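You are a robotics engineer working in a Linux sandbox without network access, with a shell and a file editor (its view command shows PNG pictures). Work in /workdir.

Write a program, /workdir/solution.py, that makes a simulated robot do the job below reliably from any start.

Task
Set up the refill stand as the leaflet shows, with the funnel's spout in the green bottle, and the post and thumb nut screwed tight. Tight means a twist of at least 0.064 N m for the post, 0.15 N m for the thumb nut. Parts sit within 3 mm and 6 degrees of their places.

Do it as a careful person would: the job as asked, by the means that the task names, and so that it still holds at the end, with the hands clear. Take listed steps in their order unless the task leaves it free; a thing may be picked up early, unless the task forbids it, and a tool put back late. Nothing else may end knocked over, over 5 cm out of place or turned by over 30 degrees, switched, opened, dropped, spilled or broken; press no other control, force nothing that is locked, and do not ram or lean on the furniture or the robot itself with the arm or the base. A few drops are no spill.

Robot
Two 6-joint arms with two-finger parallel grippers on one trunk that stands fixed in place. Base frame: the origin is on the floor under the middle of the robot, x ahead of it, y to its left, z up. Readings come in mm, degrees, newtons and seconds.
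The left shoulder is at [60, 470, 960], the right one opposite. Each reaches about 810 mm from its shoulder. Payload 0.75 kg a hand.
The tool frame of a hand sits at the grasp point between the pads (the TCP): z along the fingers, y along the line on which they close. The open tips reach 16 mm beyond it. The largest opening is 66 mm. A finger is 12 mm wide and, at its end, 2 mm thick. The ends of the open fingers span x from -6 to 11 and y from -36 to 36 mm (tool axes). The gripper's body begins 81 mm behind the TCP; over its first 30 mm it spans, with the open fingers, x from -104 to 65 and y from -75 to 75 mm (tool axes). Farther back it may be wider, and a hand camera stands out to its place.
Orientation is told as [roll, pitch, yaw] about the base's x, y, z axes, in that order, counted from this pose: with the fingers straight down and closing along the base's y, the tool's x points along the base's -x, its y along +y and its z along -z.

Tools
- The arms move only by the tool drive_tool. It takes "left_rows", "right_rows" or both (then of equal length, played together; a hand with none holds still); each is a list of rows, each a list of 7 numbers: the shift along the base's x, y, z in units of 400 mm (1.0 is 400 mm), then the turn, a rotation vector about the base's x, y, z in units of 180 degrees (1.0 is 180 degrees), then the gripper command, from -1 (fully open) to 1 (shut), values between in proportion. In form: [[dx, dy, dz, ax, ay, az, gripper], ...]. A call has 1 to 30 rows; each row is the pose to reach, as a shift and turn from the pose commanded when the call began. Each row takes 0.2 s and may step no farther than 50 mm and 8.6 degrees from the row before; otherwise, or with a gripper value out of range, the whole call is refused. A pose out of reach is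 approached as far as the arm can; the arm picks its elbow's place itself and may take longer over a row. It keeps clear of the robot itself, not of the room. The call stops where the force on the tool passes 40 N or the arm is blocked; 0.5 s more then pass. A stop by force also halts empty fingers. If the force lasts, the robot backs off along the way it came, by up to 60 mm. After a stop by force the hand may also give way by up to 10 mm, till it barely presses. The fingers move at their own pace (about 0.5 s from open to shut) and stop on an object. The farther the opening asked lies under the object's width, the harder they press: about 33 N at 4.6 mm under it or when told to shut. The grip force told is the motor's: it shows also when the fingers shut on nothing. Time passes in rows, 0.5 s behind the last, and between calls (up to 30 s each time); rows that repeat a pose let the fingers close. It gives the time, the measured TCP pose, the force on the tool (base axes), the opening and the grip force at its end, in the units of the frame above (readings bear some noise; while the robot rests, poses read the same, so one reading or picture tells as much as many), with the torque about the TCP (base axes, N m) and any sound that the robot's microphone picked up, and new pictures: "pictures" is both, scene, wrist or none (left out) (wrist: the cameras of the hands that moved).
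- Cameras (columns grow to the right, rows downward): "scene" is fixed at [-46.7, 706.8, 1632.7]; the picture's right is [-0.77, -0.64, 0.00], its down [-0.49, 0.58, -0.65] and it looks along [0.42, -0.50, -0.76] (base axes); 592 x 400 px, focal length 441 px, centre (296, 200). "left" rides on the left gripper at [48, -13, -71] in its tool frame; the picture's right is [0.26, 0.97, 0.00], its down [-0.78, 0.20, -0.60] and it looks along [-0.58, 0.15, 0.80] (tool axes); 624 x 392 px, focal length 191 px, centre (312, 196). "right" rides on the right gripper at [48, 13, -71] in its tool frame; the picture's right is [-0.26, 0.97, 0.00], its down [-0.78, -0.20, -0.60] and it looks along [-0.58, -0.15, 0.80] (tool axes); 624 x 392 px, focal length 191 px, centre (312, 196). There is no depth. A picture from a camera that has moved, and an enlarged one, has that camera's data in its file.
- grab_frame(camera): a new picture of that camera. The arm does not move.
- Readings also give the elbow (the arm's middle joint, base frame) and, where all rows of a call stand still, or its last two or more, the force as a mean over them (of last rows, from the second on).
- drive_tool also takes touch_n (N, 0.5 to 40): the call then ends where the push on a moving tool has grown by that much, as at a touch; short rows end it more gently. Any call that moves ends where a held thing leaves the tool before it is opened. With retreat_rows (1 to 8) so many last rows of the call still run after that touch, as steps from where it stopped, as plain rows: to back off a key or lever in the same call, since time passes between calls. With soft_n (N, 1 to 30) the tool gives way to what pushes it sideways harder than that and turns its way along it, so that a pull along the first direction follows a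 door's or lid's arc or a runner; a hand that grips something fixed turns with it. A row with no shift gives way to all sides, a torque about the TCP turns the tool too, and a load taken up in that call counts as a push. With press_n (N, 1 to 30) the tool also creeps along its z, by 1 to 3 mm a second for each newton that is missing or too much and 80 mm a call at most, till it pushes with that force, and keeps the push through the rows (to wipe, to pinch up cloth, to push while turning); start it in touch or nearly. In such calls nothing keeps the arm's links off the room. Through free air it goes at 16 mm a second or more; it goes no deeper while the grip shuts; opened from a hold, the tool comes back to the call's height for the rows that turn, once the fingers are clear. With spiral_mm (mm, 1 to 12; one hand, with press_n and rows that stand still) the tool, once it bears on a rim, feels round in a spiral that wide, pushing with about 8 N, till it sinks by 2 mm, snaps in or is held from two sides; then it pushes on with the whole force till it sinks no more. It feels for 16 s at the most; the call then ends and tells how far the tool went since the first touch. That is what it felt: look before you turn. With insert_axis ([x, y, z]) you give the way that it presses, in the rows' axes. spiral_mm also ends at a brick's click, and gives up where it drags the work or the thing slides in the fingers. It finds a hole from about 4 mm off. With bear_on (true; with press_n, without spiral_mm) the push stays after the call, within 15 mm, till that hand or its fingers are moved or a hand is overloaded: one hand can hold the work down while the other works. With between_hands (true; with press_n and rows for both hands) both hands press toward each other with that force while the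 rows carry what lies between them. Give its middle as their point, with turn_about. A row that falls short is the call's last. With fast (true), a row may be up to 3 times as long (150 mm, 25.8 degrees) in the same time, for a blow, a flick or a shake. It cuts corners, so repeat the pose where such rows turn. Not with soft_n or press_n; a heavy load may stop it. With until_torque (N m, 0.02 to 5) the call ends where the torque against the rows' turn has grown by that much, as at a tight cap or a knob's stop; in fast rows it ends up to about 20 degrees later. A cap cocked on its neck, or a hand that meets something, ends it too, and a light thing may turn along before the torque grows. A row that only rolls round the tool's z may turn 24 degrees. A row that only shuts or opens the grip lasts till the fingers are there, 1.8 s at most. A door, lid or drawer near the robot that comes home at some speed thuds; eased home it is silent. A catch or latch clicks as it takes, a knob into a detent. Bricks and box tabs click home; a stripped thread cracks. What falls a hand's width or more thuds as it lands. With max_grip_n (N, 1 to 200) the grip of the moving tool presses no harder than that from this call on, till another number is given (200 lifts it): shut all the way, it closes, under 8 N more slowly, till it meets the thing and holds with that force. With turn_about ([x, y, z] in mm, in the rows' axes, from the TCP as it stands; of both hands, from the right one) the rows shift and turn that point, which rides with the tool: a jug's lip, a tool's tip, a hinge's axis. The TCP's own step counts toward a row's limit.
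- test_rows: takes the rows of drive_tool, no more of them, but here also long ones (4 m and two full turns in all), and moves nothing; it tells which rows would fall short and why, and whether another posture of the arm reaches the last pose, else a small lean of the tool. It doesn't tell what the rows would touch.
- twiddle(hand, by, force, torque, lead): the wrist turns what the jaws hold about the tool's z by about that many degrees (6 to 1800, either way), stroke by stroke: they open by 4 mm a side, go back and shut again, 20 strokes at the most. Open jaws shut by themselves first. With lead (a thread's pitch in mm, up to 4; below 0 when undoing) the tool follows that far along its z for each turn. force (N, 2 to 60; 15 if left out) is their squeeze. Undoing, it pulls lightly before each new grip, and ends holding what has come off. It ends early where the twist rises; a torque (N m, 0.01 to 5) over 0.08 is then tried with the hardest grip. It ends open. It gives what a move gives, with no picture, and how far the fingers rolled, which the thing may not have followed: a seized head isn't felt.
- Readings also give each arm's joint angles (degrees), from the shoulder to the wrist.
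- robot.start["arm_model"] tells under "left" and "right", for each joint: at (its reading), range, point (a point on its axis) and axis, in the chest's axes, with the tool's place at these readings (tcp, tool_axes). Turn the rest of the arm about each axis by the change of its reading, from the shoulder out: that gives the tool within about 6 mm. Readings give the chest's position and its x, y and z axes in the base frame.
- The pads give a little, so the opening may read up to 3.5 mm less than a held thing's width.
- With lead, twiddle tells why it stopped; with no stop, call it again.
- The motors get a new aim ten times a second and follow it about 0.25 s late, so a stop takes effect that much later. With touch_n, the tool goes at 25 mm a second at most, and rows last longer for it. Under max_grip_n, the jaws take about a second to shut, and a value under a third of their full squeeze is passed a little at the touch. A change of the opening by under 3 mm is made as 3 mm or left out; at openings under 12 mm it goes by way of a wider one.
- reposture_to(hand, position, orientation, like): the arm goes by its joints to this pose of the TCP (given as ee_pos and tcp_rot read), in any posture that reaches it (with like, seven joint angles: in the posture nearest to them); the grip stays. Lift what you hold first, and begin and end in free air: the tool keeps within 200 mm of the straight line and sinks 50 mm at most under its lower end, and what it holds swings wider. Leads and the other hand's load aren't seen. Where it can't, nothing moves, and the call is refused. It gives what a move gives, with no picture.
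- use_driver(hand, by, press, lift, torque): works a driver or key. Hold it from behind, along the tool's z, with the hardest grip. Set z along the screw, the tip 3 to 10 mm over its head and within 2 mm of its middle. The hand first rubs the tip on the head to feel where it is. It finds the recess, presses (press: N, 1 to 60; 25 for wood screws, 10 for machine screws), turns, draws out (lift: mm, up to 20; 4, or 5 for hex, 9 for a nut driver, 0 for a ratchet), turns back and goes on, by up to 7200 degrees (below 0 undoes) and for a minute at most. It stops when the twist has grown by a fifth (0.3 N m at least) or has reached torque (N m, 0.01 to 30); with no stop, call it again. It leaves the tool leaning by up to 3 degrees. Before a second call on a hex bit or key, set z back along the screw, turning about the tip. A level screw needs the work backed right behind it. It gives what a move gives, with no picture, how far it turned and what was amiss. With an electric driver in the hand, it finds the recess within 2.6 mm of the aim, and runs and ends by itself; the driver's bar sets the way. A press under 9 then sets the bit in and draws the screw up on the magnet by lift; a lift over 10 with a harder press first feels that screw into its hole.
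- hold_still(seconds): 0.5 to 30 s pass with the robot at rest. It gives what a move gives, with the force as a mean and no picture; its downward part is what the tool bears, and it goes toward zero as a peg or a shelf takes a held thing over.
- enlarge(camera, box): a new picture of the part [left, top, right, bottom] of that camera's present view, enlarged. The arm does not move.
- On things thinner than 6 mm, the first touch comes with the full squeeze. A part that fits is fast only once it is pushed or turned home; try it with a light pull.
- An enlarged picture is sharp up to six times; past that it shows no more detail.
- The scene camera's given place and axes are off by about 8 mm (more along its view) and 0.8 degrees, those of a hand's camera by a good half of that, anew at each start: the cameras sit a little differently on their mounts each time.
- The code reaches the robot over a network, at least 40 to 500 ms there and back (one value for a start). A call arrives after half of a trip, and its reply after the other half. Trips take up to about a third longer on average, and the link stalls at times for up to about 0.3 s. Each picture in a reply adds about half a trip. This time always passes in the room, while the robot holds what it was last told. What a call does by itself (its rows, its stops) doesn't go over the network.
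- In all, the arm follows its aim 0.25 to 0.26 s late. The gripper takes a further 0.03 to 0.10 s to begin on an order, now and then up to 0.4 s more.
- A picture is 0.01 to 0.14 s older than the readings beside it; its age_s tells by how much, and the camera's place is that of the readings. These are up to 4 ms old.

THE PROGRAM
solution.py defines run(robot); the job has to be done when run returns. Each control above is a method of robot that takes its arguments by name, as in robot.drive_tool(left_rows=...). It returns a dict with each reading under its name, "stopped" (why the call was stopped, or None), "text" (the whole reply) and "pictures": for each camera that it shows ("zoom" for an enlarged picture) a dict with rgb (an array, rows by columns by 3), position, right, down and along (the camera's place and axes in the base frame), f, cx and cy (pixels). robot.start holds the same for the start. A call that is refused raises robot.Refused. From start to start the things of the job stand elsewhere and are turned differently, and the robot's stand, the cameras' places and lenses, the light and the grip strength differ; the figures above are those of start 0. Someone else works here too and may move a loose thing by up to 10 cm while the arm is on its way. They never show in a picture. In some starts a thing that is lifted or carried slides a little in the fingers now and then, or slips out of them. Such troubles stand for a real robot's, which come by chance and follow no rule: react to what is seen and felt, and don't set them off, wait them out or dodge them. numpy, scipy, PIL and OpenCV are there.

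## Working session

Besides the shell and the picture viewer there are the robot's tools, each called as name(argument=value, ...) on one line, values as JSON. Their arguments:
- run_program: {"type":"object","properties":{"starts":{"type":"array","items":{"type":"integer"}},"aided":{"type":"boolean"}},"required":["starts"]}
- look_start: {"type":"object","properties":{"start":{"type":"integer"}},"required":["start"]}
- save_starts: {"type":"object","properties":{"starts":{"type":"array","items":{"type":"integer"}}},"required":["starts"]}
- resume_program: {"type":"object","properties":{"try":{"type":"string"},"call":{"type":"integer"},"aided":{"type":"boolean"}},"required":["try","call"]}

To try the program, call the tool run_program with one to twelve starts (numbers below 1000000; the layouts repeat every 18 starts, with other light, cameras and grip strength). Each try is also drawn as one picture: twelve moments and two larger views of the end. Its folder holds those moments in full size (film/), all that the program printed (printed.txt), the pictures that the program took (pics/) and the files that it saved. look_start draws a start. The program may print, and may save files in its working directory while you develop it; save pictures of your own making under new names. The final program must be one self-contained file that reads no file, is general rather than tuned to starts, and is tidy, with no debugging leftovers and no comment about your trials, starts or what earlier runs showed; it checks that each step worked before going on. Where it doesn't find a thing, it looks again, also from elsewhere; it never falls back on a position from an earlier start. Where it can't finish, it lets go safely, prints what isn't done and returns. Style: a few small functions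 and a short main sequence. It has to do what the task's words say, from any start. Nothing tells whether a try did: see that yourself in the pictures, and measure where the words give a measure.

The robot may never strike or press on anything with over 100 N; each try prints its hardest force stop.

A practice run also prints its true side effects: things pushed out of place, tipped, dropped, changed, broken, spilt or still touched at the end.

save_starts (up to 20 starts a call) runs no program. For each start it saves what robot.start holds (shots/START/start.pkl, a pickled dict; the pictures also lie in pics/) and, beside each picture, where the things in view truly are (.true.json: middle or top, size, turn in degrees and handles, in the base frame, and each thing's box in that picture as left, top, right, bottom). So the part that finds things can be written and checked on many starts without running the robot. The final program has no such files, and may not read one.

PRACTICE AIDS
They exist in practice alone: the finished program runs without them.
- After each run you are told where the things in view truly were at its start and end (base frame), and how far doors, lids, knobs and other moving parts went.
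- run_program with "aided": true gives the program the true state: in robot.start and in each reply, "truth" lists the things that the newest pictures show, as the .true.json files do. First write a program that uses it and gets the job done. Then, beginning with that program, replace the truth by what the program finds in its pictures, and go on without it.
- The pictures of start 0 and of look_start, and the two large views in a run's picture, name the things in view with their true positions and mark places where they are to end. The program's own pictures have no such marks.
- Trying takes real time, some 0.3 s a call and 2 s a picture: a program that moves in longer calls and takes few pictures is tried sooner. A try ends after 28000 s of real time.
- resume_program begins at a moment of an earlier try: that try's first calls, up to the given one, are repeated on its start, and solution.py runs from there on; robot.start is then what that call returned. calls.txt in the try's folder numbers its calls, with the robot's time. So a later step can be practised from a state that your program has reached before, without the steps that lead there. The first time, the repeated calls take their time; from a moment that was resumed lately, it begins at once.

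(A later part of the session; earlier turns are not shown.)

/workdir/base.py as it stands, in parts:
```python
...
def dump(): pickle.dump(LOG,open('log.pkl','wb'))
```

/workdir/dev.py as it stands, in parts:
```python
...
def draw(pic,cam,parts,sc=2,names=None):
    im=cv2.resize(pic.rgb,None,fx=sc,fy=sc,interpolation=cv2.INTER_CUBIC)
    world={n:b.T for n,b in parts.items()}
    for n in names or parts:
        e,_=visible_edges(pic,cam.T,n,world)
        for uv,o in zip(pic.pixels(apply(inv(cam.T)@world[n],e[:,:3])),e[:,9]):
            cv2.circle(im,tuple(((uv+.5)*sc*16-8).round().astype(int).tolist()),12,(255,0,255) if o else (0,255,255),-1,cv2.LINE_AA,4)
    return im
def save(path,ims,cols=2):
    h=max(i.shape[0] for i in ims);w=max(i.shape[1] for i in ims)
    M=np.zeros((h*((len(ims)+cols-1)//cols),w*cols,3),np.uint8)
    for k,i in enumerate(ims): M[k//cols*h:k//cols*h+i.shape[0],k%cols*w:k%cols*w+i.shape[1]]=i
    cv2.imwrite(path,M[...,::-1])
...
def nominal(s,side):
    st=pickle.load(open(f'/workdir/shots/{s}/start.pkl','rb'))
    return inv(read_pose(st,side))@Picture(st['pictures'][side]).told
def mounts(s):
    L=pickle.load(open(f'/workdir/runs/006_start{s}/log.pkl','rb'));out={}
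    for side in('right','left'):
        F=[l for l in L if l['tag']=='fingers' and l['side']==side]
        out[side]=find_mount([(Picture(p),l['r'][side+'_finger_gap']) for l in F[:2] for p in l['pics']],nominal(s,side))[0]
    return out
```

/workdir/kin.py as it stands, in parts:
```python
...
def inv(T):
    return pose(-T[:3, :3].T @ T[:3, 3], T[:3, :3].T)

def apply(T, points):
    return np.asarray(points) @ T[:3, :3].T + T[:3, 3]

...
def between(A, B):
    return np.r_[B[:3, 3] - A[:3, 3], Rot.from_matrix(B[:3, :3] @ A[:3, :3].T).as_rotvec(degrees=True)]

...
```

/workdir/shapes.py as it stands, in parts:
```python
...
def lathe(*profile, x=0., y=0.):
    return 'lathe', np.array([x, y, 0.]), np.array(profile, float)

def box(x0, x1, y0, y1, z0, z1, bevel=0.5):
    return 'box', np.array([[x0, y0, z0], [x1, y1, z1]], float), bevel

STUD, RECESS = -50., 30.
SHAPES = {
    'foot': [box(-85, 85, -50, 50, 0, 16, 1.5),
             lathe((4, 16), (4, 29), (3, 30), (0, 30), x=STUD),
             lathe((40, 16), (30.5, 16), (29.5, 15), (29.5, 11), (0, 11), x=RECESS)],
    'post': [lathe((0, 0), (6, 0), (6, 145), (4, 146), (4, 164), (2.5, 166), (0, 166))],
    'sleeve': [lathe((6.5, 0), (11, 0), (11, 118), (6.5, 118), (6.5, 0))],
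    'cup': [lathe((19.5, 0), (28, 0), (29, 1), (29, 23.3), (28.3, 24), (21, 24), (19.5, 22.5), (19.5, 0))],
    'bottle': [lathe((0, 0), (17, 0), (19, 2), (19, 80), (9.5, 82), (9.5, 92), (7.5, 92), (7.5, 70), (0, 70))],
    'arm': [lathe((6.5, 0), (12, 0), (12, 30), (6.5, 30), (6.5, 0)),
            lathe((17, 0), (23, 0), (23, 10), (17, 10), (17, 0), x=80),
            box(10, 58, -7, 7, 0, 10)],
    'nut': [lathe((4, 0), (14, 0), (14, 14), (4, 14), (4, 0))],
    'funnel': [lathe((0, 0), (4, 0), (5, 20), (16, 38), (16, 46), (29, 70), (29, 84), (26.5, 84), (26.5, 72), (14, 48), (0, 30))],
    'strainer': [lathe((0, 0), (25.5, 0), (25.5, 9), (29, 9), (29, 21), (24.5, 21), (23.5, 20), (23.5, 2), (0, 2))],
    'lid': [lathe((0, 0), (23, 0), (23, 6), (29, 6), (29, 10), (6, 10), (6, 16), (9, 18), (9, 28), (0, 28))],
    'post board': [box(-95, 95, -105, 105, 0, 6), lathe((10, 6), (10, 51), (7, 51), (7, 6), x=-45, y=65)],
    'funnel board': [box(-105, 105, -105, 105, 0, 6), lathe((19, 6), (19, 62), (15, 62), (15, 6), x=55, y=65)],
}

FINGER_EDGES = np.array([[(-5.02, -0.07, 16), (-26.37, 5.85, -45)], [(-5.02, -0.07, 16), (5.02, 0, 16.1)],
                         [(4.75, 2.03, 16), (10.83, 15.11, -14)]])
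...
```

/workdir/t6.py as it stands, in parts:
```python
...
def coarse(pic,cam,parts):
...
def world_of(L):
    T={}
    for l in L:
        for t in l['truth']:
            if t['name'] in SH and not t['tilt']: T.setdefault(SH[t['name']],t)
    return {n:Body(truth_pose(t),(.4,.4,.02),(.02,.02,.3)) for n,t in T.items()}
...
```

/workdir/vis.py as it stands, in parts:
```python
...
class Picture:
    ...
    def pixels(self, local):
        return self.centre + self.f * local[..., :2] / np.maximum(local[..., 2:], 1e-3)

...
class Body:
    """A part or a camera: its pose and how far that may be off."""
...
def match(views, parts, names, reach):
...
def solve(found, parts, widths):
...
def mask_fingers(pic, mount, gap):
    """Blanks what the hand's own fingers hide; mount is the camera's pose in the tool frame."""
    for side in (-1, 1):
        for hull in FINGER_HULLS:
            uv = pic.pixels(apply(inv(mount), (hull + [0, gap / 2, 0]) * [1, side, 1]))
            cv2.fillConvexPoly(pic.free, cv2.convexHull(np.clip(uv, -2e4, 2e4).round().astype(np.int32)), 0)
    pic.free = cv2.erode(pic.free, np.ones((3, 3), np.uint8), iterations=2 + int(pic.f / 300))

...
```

```bash
cd /workdir; cat > t7.py <<'E'
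from t6 import *
import os
L=pickle.load(open('runs/007_start12/log.pkl','rb'));parts=world_of(L);Ms=mounts(12)
fun=parts.pop('funnel')
if os.path.exists('geo_cams.pkl'): cams=pickle.load(open('geo_cams.pkl','rb'))
else: cams={}
views=[];V=[]
for i,l in enumerate(L):
    side=l['side'];pics=[Picture(p) for p in l['pics']]
    for p in pics: mask_fingers(p,Ms[side],66)
    if i not in cams:
        cam=Body(pics[0].told@inv(nominal(12,side))@Ms[side],8,3);coarse(pics[0],cam,parts)
        fit([(pics[0],cam)],{n:Body(b.T,.1,.02) for n,b in parts.items()},reach=7);cams[i]=cam.T
    cam=Body(cams[i],5,2);V.append([(p,cam) for p in pics])
parts['funnel']=fun
found=[]
for i in range(0,len(V),1): found+=match(V[i],parts if i<7 else {n:b for n,b in parts.items() if n!='funnel'},[n for n in parts if i<7 or n!='funnel'],2.5)
solve(found,parts,[1,.8,.6,.5,.4,.3,.3,.25,.25])
for i in range(len(V)): cams[i]=V[i][0][1].T
pickle.dump(cams,open('geo_cams.pkl','wb'))
for n,b in parts.items(): print(n,between(b.prior,b.T)[[0,1,5]],round(b.score,2),end='; ')
print()
rows={}
for pic,camera,name,e,normal,place,weight,scale in found:
    if scale<2: continue
    T=parts[name].T;P=apply(T,e[:,:3]);local=apply(inv(camera.T),P)
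    miss=place-(pic.pixels(local)*normal).sum(1)[:,None];z=local[:,2:]
    d=pic.f/z*np.c_[normal,-(normal*local[:,:2]).sum(1)/z[:,0]]@camera.T[:3,:3].T@T[:3,:3]
    for tag in np.unique(e[:,10]):
        k=e[:,10]==tag;kind,a,b=SHAPES[name][int(tag//100)]
        if kind=='lathe':
            rad=(e[k,:3]-a)*[1,1,0];rad/=np.linalg.norm(rad,axis=1,keepdims=True)
        else: rad=e[k,6:9]*[1,1,0];rad/=np.linalg.norm(rad,axis=1,keepdims=True)
        for jr,jz,m,w in zip((d[k]*rad).sum(1),d[k,2],miss[k],weight[k]):
            rows.setdefault((name,tag),[]).append((jr,jz,m[w>.1],w[w>.1]))
want=sys.argv[1:]
for (name,tag),R in sorted(rows.items()):
    if len(R)<40 or (want and name not in want): continue
    kind,a,b=SHAPES[name][int(tag//100)];t=tag%100
    R=R[::max(1,len(R)//500)]
    jr=np.concatenate([[r[0]]*len(r[2]) for r in R]);jz=np.concatenate([[r[1]]*len(r[2]) for r in R]);m=np.concatenate([r[2] for r in R]);w=np.concatenate([r[3] for r in R])
    G=np.mgrid[-2:2.01:.1,-2.5:2.51:.1].reshape(2,-1).T
    if t%1: G=G[np.abs(G[:,1])<.01]
    S=(w*np.exp(-.5*((m-G[:,:1]*jr-G[:,1:]*jz)/.8)**2)).sum(1)/len(R)-.004*np.linalg.norm(G,axis=1)
    k0=np.linalg.norm(G,axis=1).argmin()
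    if S.max()<.25: continue
    print(f"{name}[{tag:g}]{b[int(t)] if kind=='lathe' else ''} {S[k0]:.2f}->{S.max():.2f} d={G[S.argmax()]}",end=' | ')
pickle.dump(({n:b.T for n,b in parts.items()},cams),open('geo_fit.pkl','wb'))
E
cat > t8.py <<'E'
from t6 import *
L=pickle.load(open('runs/007_start12/log.pkl','rb'));W,cams=pickle.load(open('geo_fit.pkl','rb'));parts={n:Body(T) for n,T in W.items()}
out=[]
for a in sys.argv[1:]:
    i,k=map(int,a.split('.'));p=Picture(L[i]['pics'][k]);p.rgb=(255*(p.rgb/255)**.7).astype(np.uint8);out.append(draw(p,Body(cams[i]),parts,1.4))
save('v/a.png',out)
E
time python3 t7.py; python3 t8.py 12.1 13.2 19.3 19.4 22.1 22.4
```

```text
foot [ 0.65 -0.46  0.06] 0.78; sleeve [-0.16 -2.86  0.08] 0.83; arm [-0.   -0.33 -0.37] 0.19; cup [-0.43  1.57 -0.  ] 0.83; bottle [-0.09  1.34 -0.1 ] 0.76; strainer [0.4  1.44 0.01] 0.71; lid [-0.49  1.52 -0.04] 0.59; post [ 0.65 -1.62  0.  ] 0.72; nut [-0.37 -1.71  0.05] 0.78; funnel board [-0.15  1.93  0.31] 0.58; post board [-0.27 -2.55 -0.57] 0.81; funnel [ 0.26  1.74 -0.01] 0.54; 
arm[200] 0.67->0.68 d=[0.2 0.3] | arm[203] 0.00->0.73 d=[2. 2.] | arm[213] 0.05->0.34 d=[-1.5 -0.3] | bottle[1][17.  0.] 0.49->0.52 d=[0.  0.1] | bottle[2][19.  2.] 0.50->0.52 d=[-0.1 -0.3] | bottle[2.5][19.  2.] 0.61->0.61 d=[-0.1  0. ] | bottle[3][19. 80.] 0.42->0.59 d=[-0.3  0.1] | bottle[4][ 9.5 82. ] 0.27->0.39 d=[ 0.3 -1.4] | bottle[5][ 9.5 92. ] 0.28->0.55 d=[-1.6 -0.1] | bottle[6][ 7.5 92. ] 0.43->0.61 d=[ 0.4 -0.1] | cup[2][29.  1.] 0.68->0.70 d=[0.1 0.2] | cup[2.5][29.  1.] 0.60->0.64 d=[0.1 0. ] | cup[3][29.  23.3] 0.72->0.76 d=[0.1 0. ] | cup[4][28.3 24. ] 0.27->0.72 d=[ 0.8 -0.7] | cup[5][21. 24.] 0.48->0.61 d=[-1.4 -1.3] | cup[6][19.5 22.5] 0.44->0.66 d=[0.2 0.1] | foot[0] 0.64->0.76 d=[-0.1  0.1] | foot[1] 0.70->0.78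 d=[ 0.1 -0.5] | foot[2] 0.63->0.71 d=[-0.1 -0.4] | foot[3] 0.86->0.88 d=[ 0.1 -0.4] | foot[11] 0.10->0.71 d=[0.6 0.4] | foot[12] 0.82->0.89 d=[ 0.  -0.1] | foot[13] 0.10->0.88 d=[ 0.7 -0.1] | foot[100.5][ 4. 16.] 0.65->0.65 d=[0. 0.] | foot[101][ 4. 29.] 0.23->0.59 d=[-1.1  1.5] | foot[102][ 3. 30.] 0.28->0.70 d=[0.  0.5] | foot[201][30.5 16. ] 0.20->0.31 d=[-0.6  1.9] | foot[202][29.5 15. ] 0.14->0.29 d=[0.5 0.9] | foot[203][29.5 11. ] 0.13->0.36 d=[ 1.7 -0.8] | funnel[1][4. 0.] 0.11->0.27 d=[-0.2  0.4] | funnel[1.5][4. 0.] 0.39->0.46 d=[-0.2  0. ] | funnel[2.5][ 5. 20.] 0.05->0.71 d=[-1.6  0. ] | funnel[3][16. 38.] 0.04->0.33 d=[-1.8 -0.3] | funnel[3.5][16. 38.] 0.00->0.69 d=[-1.1  0. ] | funnel[4.5][16. 46.] 0.22->0.51 d=[0.4 0. ] | funnel[5.5][29. 70.] 0.42->0.42 d=[-0.1  0. ] | funnel[6][29. 84.] 0.20->0.61 d=[0.1 0.5] | funnel[7][26.5 84. ] 0.57->0.66 d=[ 0.1 -0.2] | funnel[8][26.5 72. ] 0.02->0.55 d=[ 0.4 -1.5] | funnel board[0] 0.42->0.66 d=[-1.2  0.5] | funnel board[3] 0.73->0.73 d=[0. 0.] | funnel board[12] 0.77->0.78 d=[ 0.1 -0.2] | funnel board[13] 0.86->0.88 d=[ 0.1 -0.2] | funnel board[101][19. 62.] 0.22->0.37 d=[-0.8  0. ] | funnel board[102][15. 62.] 0.06->0.29 d=[ 0.  -1.7] | lid[3][29.  6.] 0.07->0.33 d=[-0.8  2.5] | lid[3.5][29.  6.] 0.53->0.53 d=[0. 0.] | lid[4][29. 10.] 0.65->0.65 d=[0. 0.] | lid[5][ 6. 10.] 0.08->0.47 d=[0.9 0.6] | lid[5.5][ 6. 10.] 0.00->0.40 d=[0.9 0. ] | lid[7][ 9. 18.] 0.23->0.27 d=[-0.1 -0.4] | lid[7.5][ 9. 18.] 0.41->0.41 d=[0. 0.] | lid[8][ 9. 28.] 0.23->0.37 d=[ 0.1 -0.3] | nut[1][14.  0.] 0.16->0.37 d=[-0.1  0.3] | nut[1.5][14.  0.] 0.45->0.45 d=[0. 0.] | nut[2][14. 14.] 0.71->0.76 d=[ 0.  -0.3] | nut[3][ 4. 14.] 0.24->0.72 d=[ 0.3 -0.4] | post[1.5][6. 0.] 0.53->0.53 d=[0. 0.] | post[2][  6. 145.] 0.12->0.51 d=[ 0.  -0.8]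 | post[3][  4. 146.] 0.26->0.50 d=[ 0.6 -0.2] | post[3.5][  4. 146.] 0.39->0.39 d=[0. 0.] | post[4][  4. 164.] 0.27->0.38 d=[-0.1  1.1] | post[5][  2.5 166. ] 0.09->0.53 d=[0.5 0.8] | post board[0] 0.70->0.77 d=[0.1 0.4] | post board[1] 0.80->0.88 d=[0.  0.3] | post board[3] 0.93->0.95 d=[ 0.1 -0.1] | post board[10] 0.88->0.89 d=[ 0.  -0.3] | post board[12] 0.82->0.87 d=[ 0.3 -0.7] | post board[13] 0.91->0.92 d=[ 0.1 -0.2] | post board[100.5][10.  6.] 0.20->0.67 d=[0.4 0. ] | post board[101][10. 51.] 0.21->0.54 d=[0.4 0.1] | post board[102][ 7. 51.] 0.33->0.61 d=[0.5 0.7] | sleeve[1][11.  0.] 0.67->0.71 d=[0.1 0.3] | sleeve[1.5][11.  0.] 0.81->0.81 d=[0. 0.] | sleeve[2][ 11. 118.] 0.60->0.61 d=[ 0.  -0.1] | sleeve[3][  6.5 118. ] 0.33->0.64 d=[ 0.  -0.6] | strainer[1][25.5  0. ] 0.35->0.47 d=[0.7 1.1] | strainer[3][29.  9.] 0.20->0.28 d=[0.1 0.7] | strainer[3.5][29.  9.] 0.44->0.44 d=[0. 0.] | strainer[4][29. 21.] 0.59->0.69 d=[ 0.1 -0.1] | strainer[5][24.5 21. ] 0.24->0.58 d=[-0.6 -1.2] | strainer[6][23.5 20. ] 0.30->0.58 d=[ 0.5 -0.2] | strainer[7][23.5  2. ] 0.12->0.33 d=[-1.6 -0.8] | 
real	0m14.793s
user	0m14.050s
sys	0m1.333s
```

View /workdir/v/a.png

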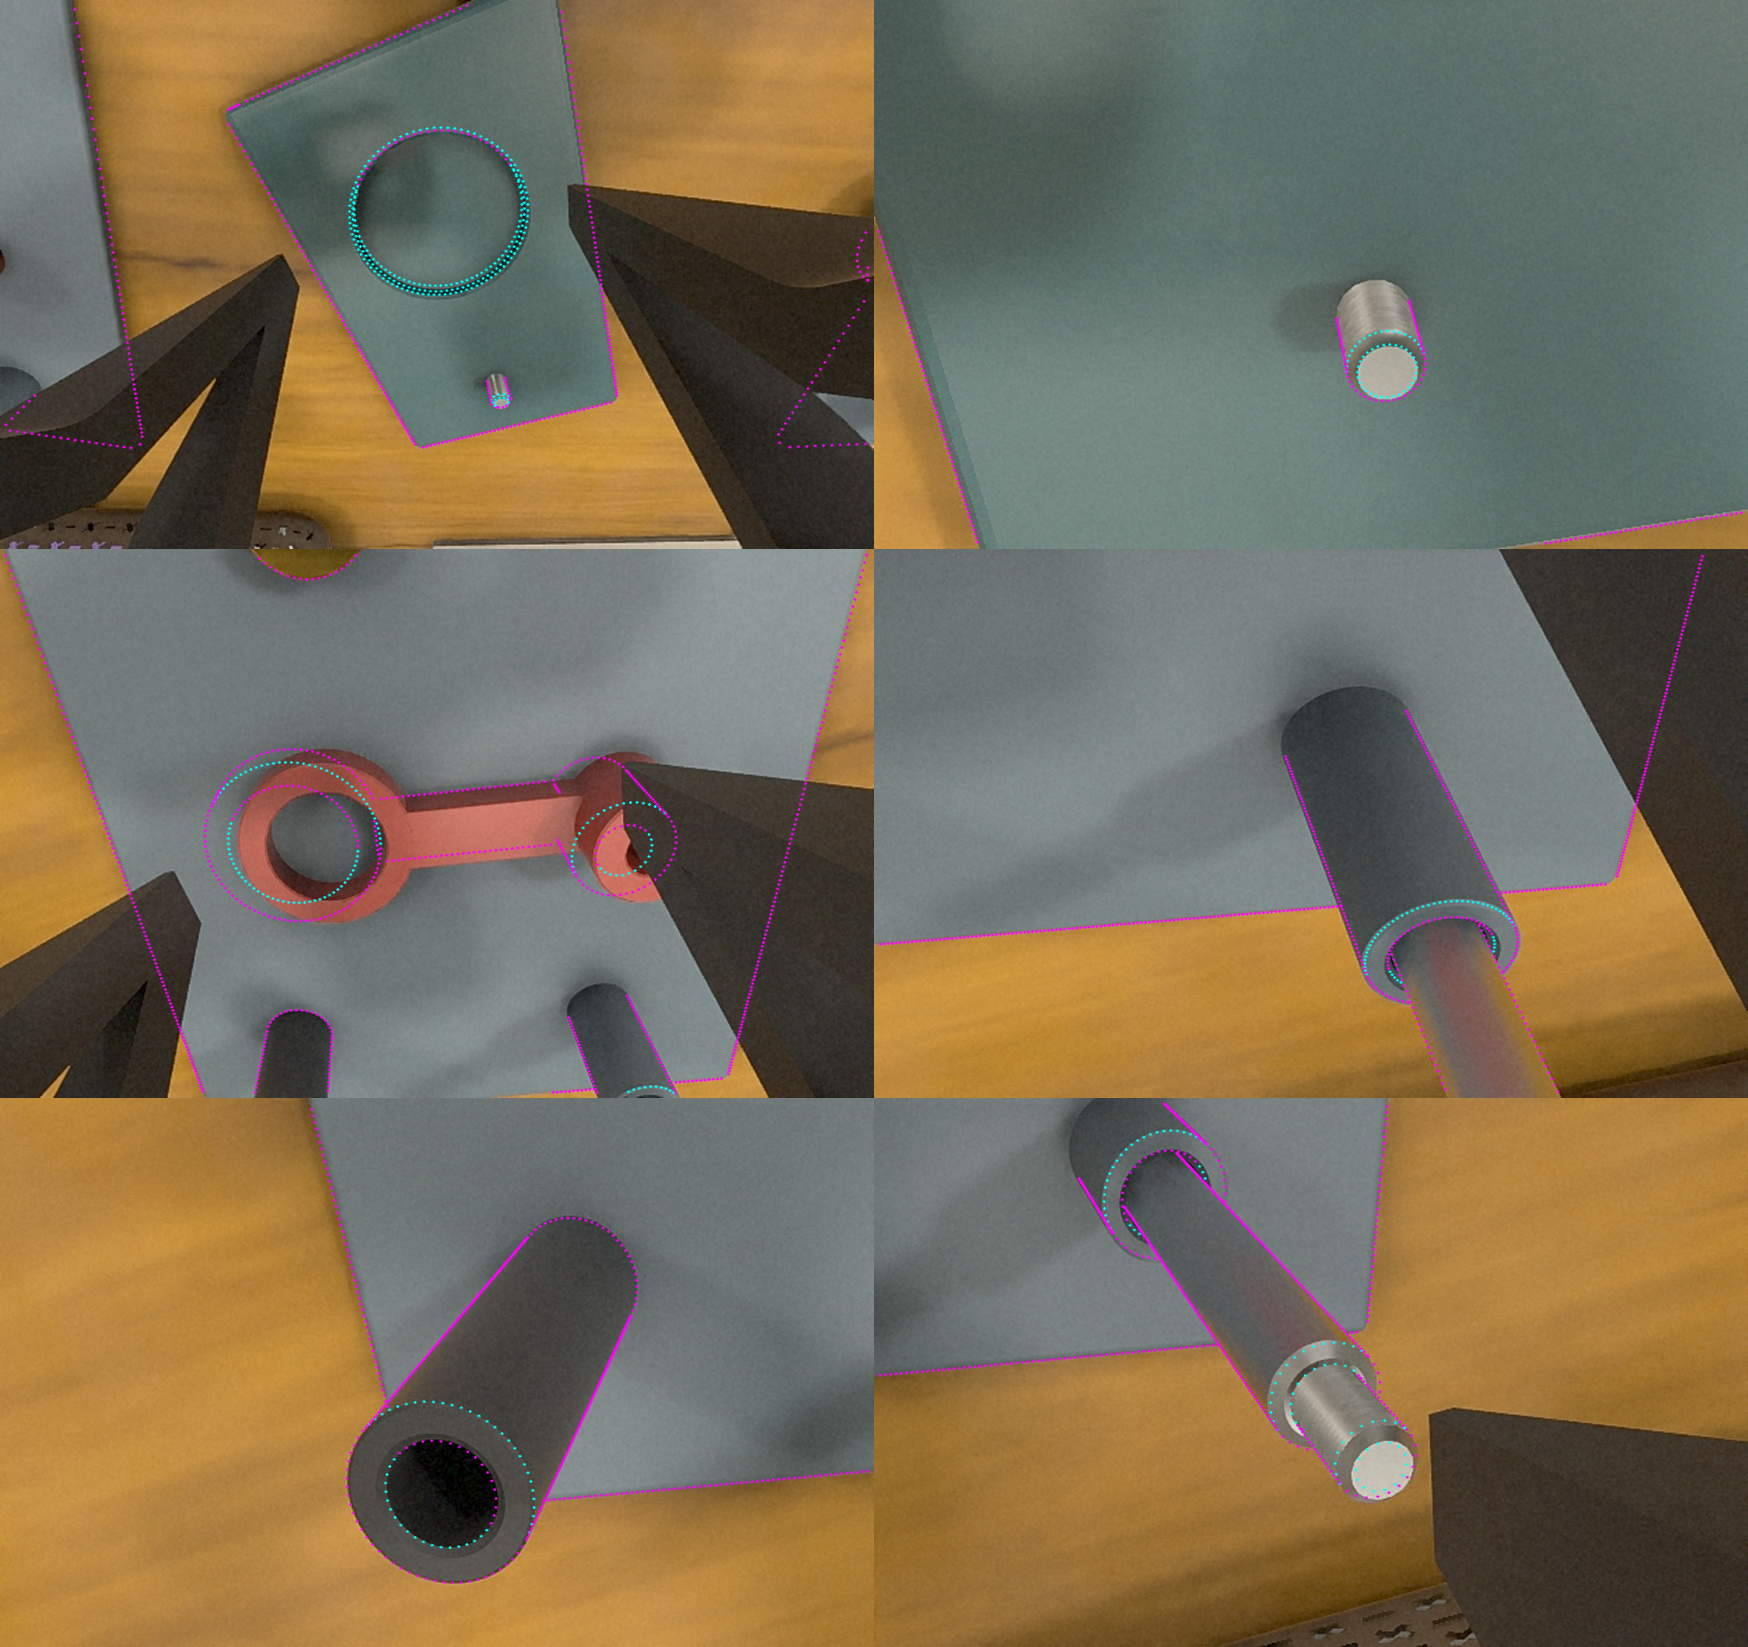

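```bash
cd /workdir; python3 - <<'E'
s=open('shapes.py').read()
a=s.index("SHAPES = {");b=s.index("FINGER_EDGES")
s=s[:a]+'''SHAPES = {
    'foot': [box(-85, 85, -50, 50, 0, 15, 1.5),
             lathe((6, 15), (4, 15), (4, 29), (3, 30), (0, 30), x=STUD),
             lathe((40, 15), (31, 15), (30, 14), (30, 10), (0, 10), x=RECESS)],
    'post': [lathe((0, 0), (6, 0), (6, 144.5), (5, 145.5), (4, 145.5), (4, 165), (3, 166), (0, 166))],
    'sleeve': [lathe((6.5, 0), (11, 0), (11, 118), (7.5, 118), (6.5, 117), (6.5, 0))],
    'cup': [lathe((19.7, 0), (28, 0), (29, 1), (29, 23.3), (28.3, 24), (21, 24), (19.7, 22.7), (19.7, 0))],
    'bottle': [lathe((0, 0), (17, 0), (19, 2), (19, 79), (17, 80.5), (9.5, 81), (9.5, 92), (7.9, 92), (7.9, 70), (0, 70))],
    'arm': [lathe((6.5, 0), (12, 0), (12, 30), (6.5, 30), (6.5, 0)),
            lathe((16, 0), (23, 0), (23, 10), (16, 10), (16, 0), x=80),
            box(10, 58, -7, 7, 0, 10)],
    'nut': [lathe((4.2, 0), (14, 0), (14, 13.7), (13.7, 14), (4.5, 14), (4.2, 13.6), (4.2, 0))],
    'funnel': [lathe((0, 0), (3.8, 0), (4.7, 22), (14.7, 38), (14.7, 46), (29, 70), (29, 84), (26.6, 84), (26.6, 70.5), (13, 48), (0, 30))],
    'strainer': [lathe((0, 0), (26, 0), (26, 9.5), (29, 9.5), (29, 21), (25, 21), (24, 20), (24, 2), (0, 2))],
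    'lid': [lathe((0, 0), (23.5, 0), (23.5, 6), (29, 6), (29, 10), (7, 10), (7, 17), (9, 18), (9, 27.5), (8.5, 28), (0, 28))],
    'post board': [box(-95, 95, -105, 105, 0, 6, 2.4), lathe((12, 6), (10.4, 6), (10.4, 51), (7.4, 51), (7.4, 6), x=-45, y=65)],
    'funnel board': [box(-105, 105, -105, 105, 0, 6, 2.4), lathe((20, 6), (18.5, 6), (18.5, 62), (15, 62), (15, 6), x=55, y=65)],
}

'''+s[b:]
open('shapes.py','w').write(s)
s=open('dev.py').read().replace("34.5 if","44 if");open('dev.py','w').write(s)
s=open('t7.py').read().replace("fun=parts.pop('funnel')","for n,b in parts.items(): b.info[:2,:2]*=(100 if n!='arm' else .01)\nfun=parts.pop('funnel')").replace("if S.max()<.25: continue","if S.max()<.3 or S.max()-S[k0]<.08: continue");open('t7.py','w').write(s)
E
python3 t7.py >/dev/null; python3 t7.py; python3 t8.py 2.3 2.4 2.5 5.2 20.3 4.6 13.3 14.2
```

```text
foot [0.14 0.03 0.15] 0.76; sleeve [-0.13 -0.4   0.14] 0.83; arm [0.4  1.02 0.18] 0.51; cup [-0.07  0.03  0.  ] 0.84; bottle [ 0.09 -0.46  0.1 ] 0.76; strainer [ 0.25  0.41 -0.22] 0.73; lid [-0.34  0.01  1.69] 0.59; post [ 0.07  0.33 -0.01] 0.72; nut [ 0.07  0.14 -0.01] 0.78; funnel board [-0.07  0.49  0.23] 0.54; post board [-0.04 -0.62 -0.43] 0.84; funnel [0.03 0.03 0.  ] 0.65; 
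arm[101][23.  0.] 0.55->0.71 d=[ 0.1 -0.3] | arm[103][16. 10.] 0.40->0.75 d=[-0.4  0.4] | arm[200] 0.01->0.73 d=[ 0.8 -0.5] | arm[203] 0.00->0.79 d=[1.4 1.1] | bottle[3][19. 79.] 0.31->0.55 d=[-0.3  0.8] | bottle[4][17.  80.5] 0.06->0.56 d=[ 1.6 -0.8] | bottle[5][ 9.5 81. ] 0.05->0.40 d=[ 0.3 -0.7] | bottle[6][ 9.5 92. ] 0.34->0.54 d=[-1.6 -0.5] | bottle[7][ 7.9 92. ] 0.46->0.61 d=[ 0.  -0.4] | cup[4][28.3 24. ] 0.36->0.77 d=[ 0.7 -0.7] | cup[5][21. 24.] 0.46->0.66 d=[-1.4 -1.4] | cup[6][19.7 22.7] 0.58->0.71 d=[-0.1 -0.1] | foot[0] 0.51->0.76 d=[-0.9 -0.3] | foot[1] 0.65->0.87 d=[ 0.  -0.4] | foot[2] 0.48->0.64 d=[-0.2  0.9] | foot[3] 0.72->0.85 d=[-0.2  0.3] | foot[12] 0.85->0.97 d=[-0.3  0.3] | foot[13] 0.15->0.82 d=[ 0.4 -0.3] | foot[101][ 4. 15.] 0.06->0.69 d=[-0.3  1.1] | foot[102][ 4. 29.] 0.15->0.64 d=[-1.1  0.8] | foot[203][30. 10.] 0.12->0.32 d=[ 1.4 -0.3] | funnel[3][14.7 38. ] 0.23->0.31 d=[-0.3 -0.1] | funnel[3.5][14.7 38. ] 0.64->0.73 d=[0.1 0. ] | funnel[4.5][14.7 46. ] 0.06->0.33 d=[1.2 0. ] | funnel[6][29. 84.] 0.49->0.66 d=[0.  0.2] | funnel[7][26.6 84. ] 0.32->0.67 d=[ 0.  -0.6] | funnel[8][26.6 70.5] 0.40->0.55 d=[ 0.2 -0.3] | funnel board[0] 0.46->0.58 d=[-0.2  2.5] | funnel board[102][18.5 62. ] 0.17->0.39 d=[-0.4 -0.9] | lid[1][23.5  0. ] 0.00->0.53 d=[-1.3  2.4] | lid[3][29.  6.] 0.05->0.37 d=[-0.8  2.5] | lid[5][ 7. 10.] 0.17->0.45 d=[-0.1  0.4] | lid[9][ 8.5 28. ] 0.14->0.36 d=[ 0.6 -0.5] | nut[1][14.  0.] 0.08->0.38 d=[0.  0.9] | nut[2][14.  13.7] 0.64->0.78 d=[-0.1 -0.2] | nut[3][13.7 14. ] 0.40->0.78 d=[ 0.2 -0.5] | nut[4][ 4.5 14. ] 0.18->0.79 d=[-0.2 -0.7] | nut[5][ 4.2 13.6] 0.62->0.79 d=[ 0.1 -0.3] | post[2][  6.  144.5] 0.12->0.56 d=[ 0.  -1.1] | post[3][  5.  145.5] 0.15->0.43 d=[ 0.9 -2.1] | post[5][  4. 165.] 0.13->0.48 d=[-1.  1.] |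 post board[102][10.4 51. ] 0.19->0.56 d=[ 0.  -0.8] | post board[103][ 7.4 51. ] 0.54->0.66 d=[ 0.1 -0.2] | sleeve[2][ 11. 118.] 0.19->0.56 d=[ 0.  -0.6] | sleeve[3][  7.5 118. ] 0.32->0.52 d=[-1.  -1.1] | strainer[1][26.  0.] 0.11->0.53 d=[0.2 1.3] | strainer[4][29. 21.] 0.69->0.77 d=[ 0.1 -0.2] | strainer[5][25. 21.] 0.34->0.63 d=[-1.1 -1.2] | strainer[6][24. 20.] 0.48->0.66 d=[-0.1 -0.2] | 
```

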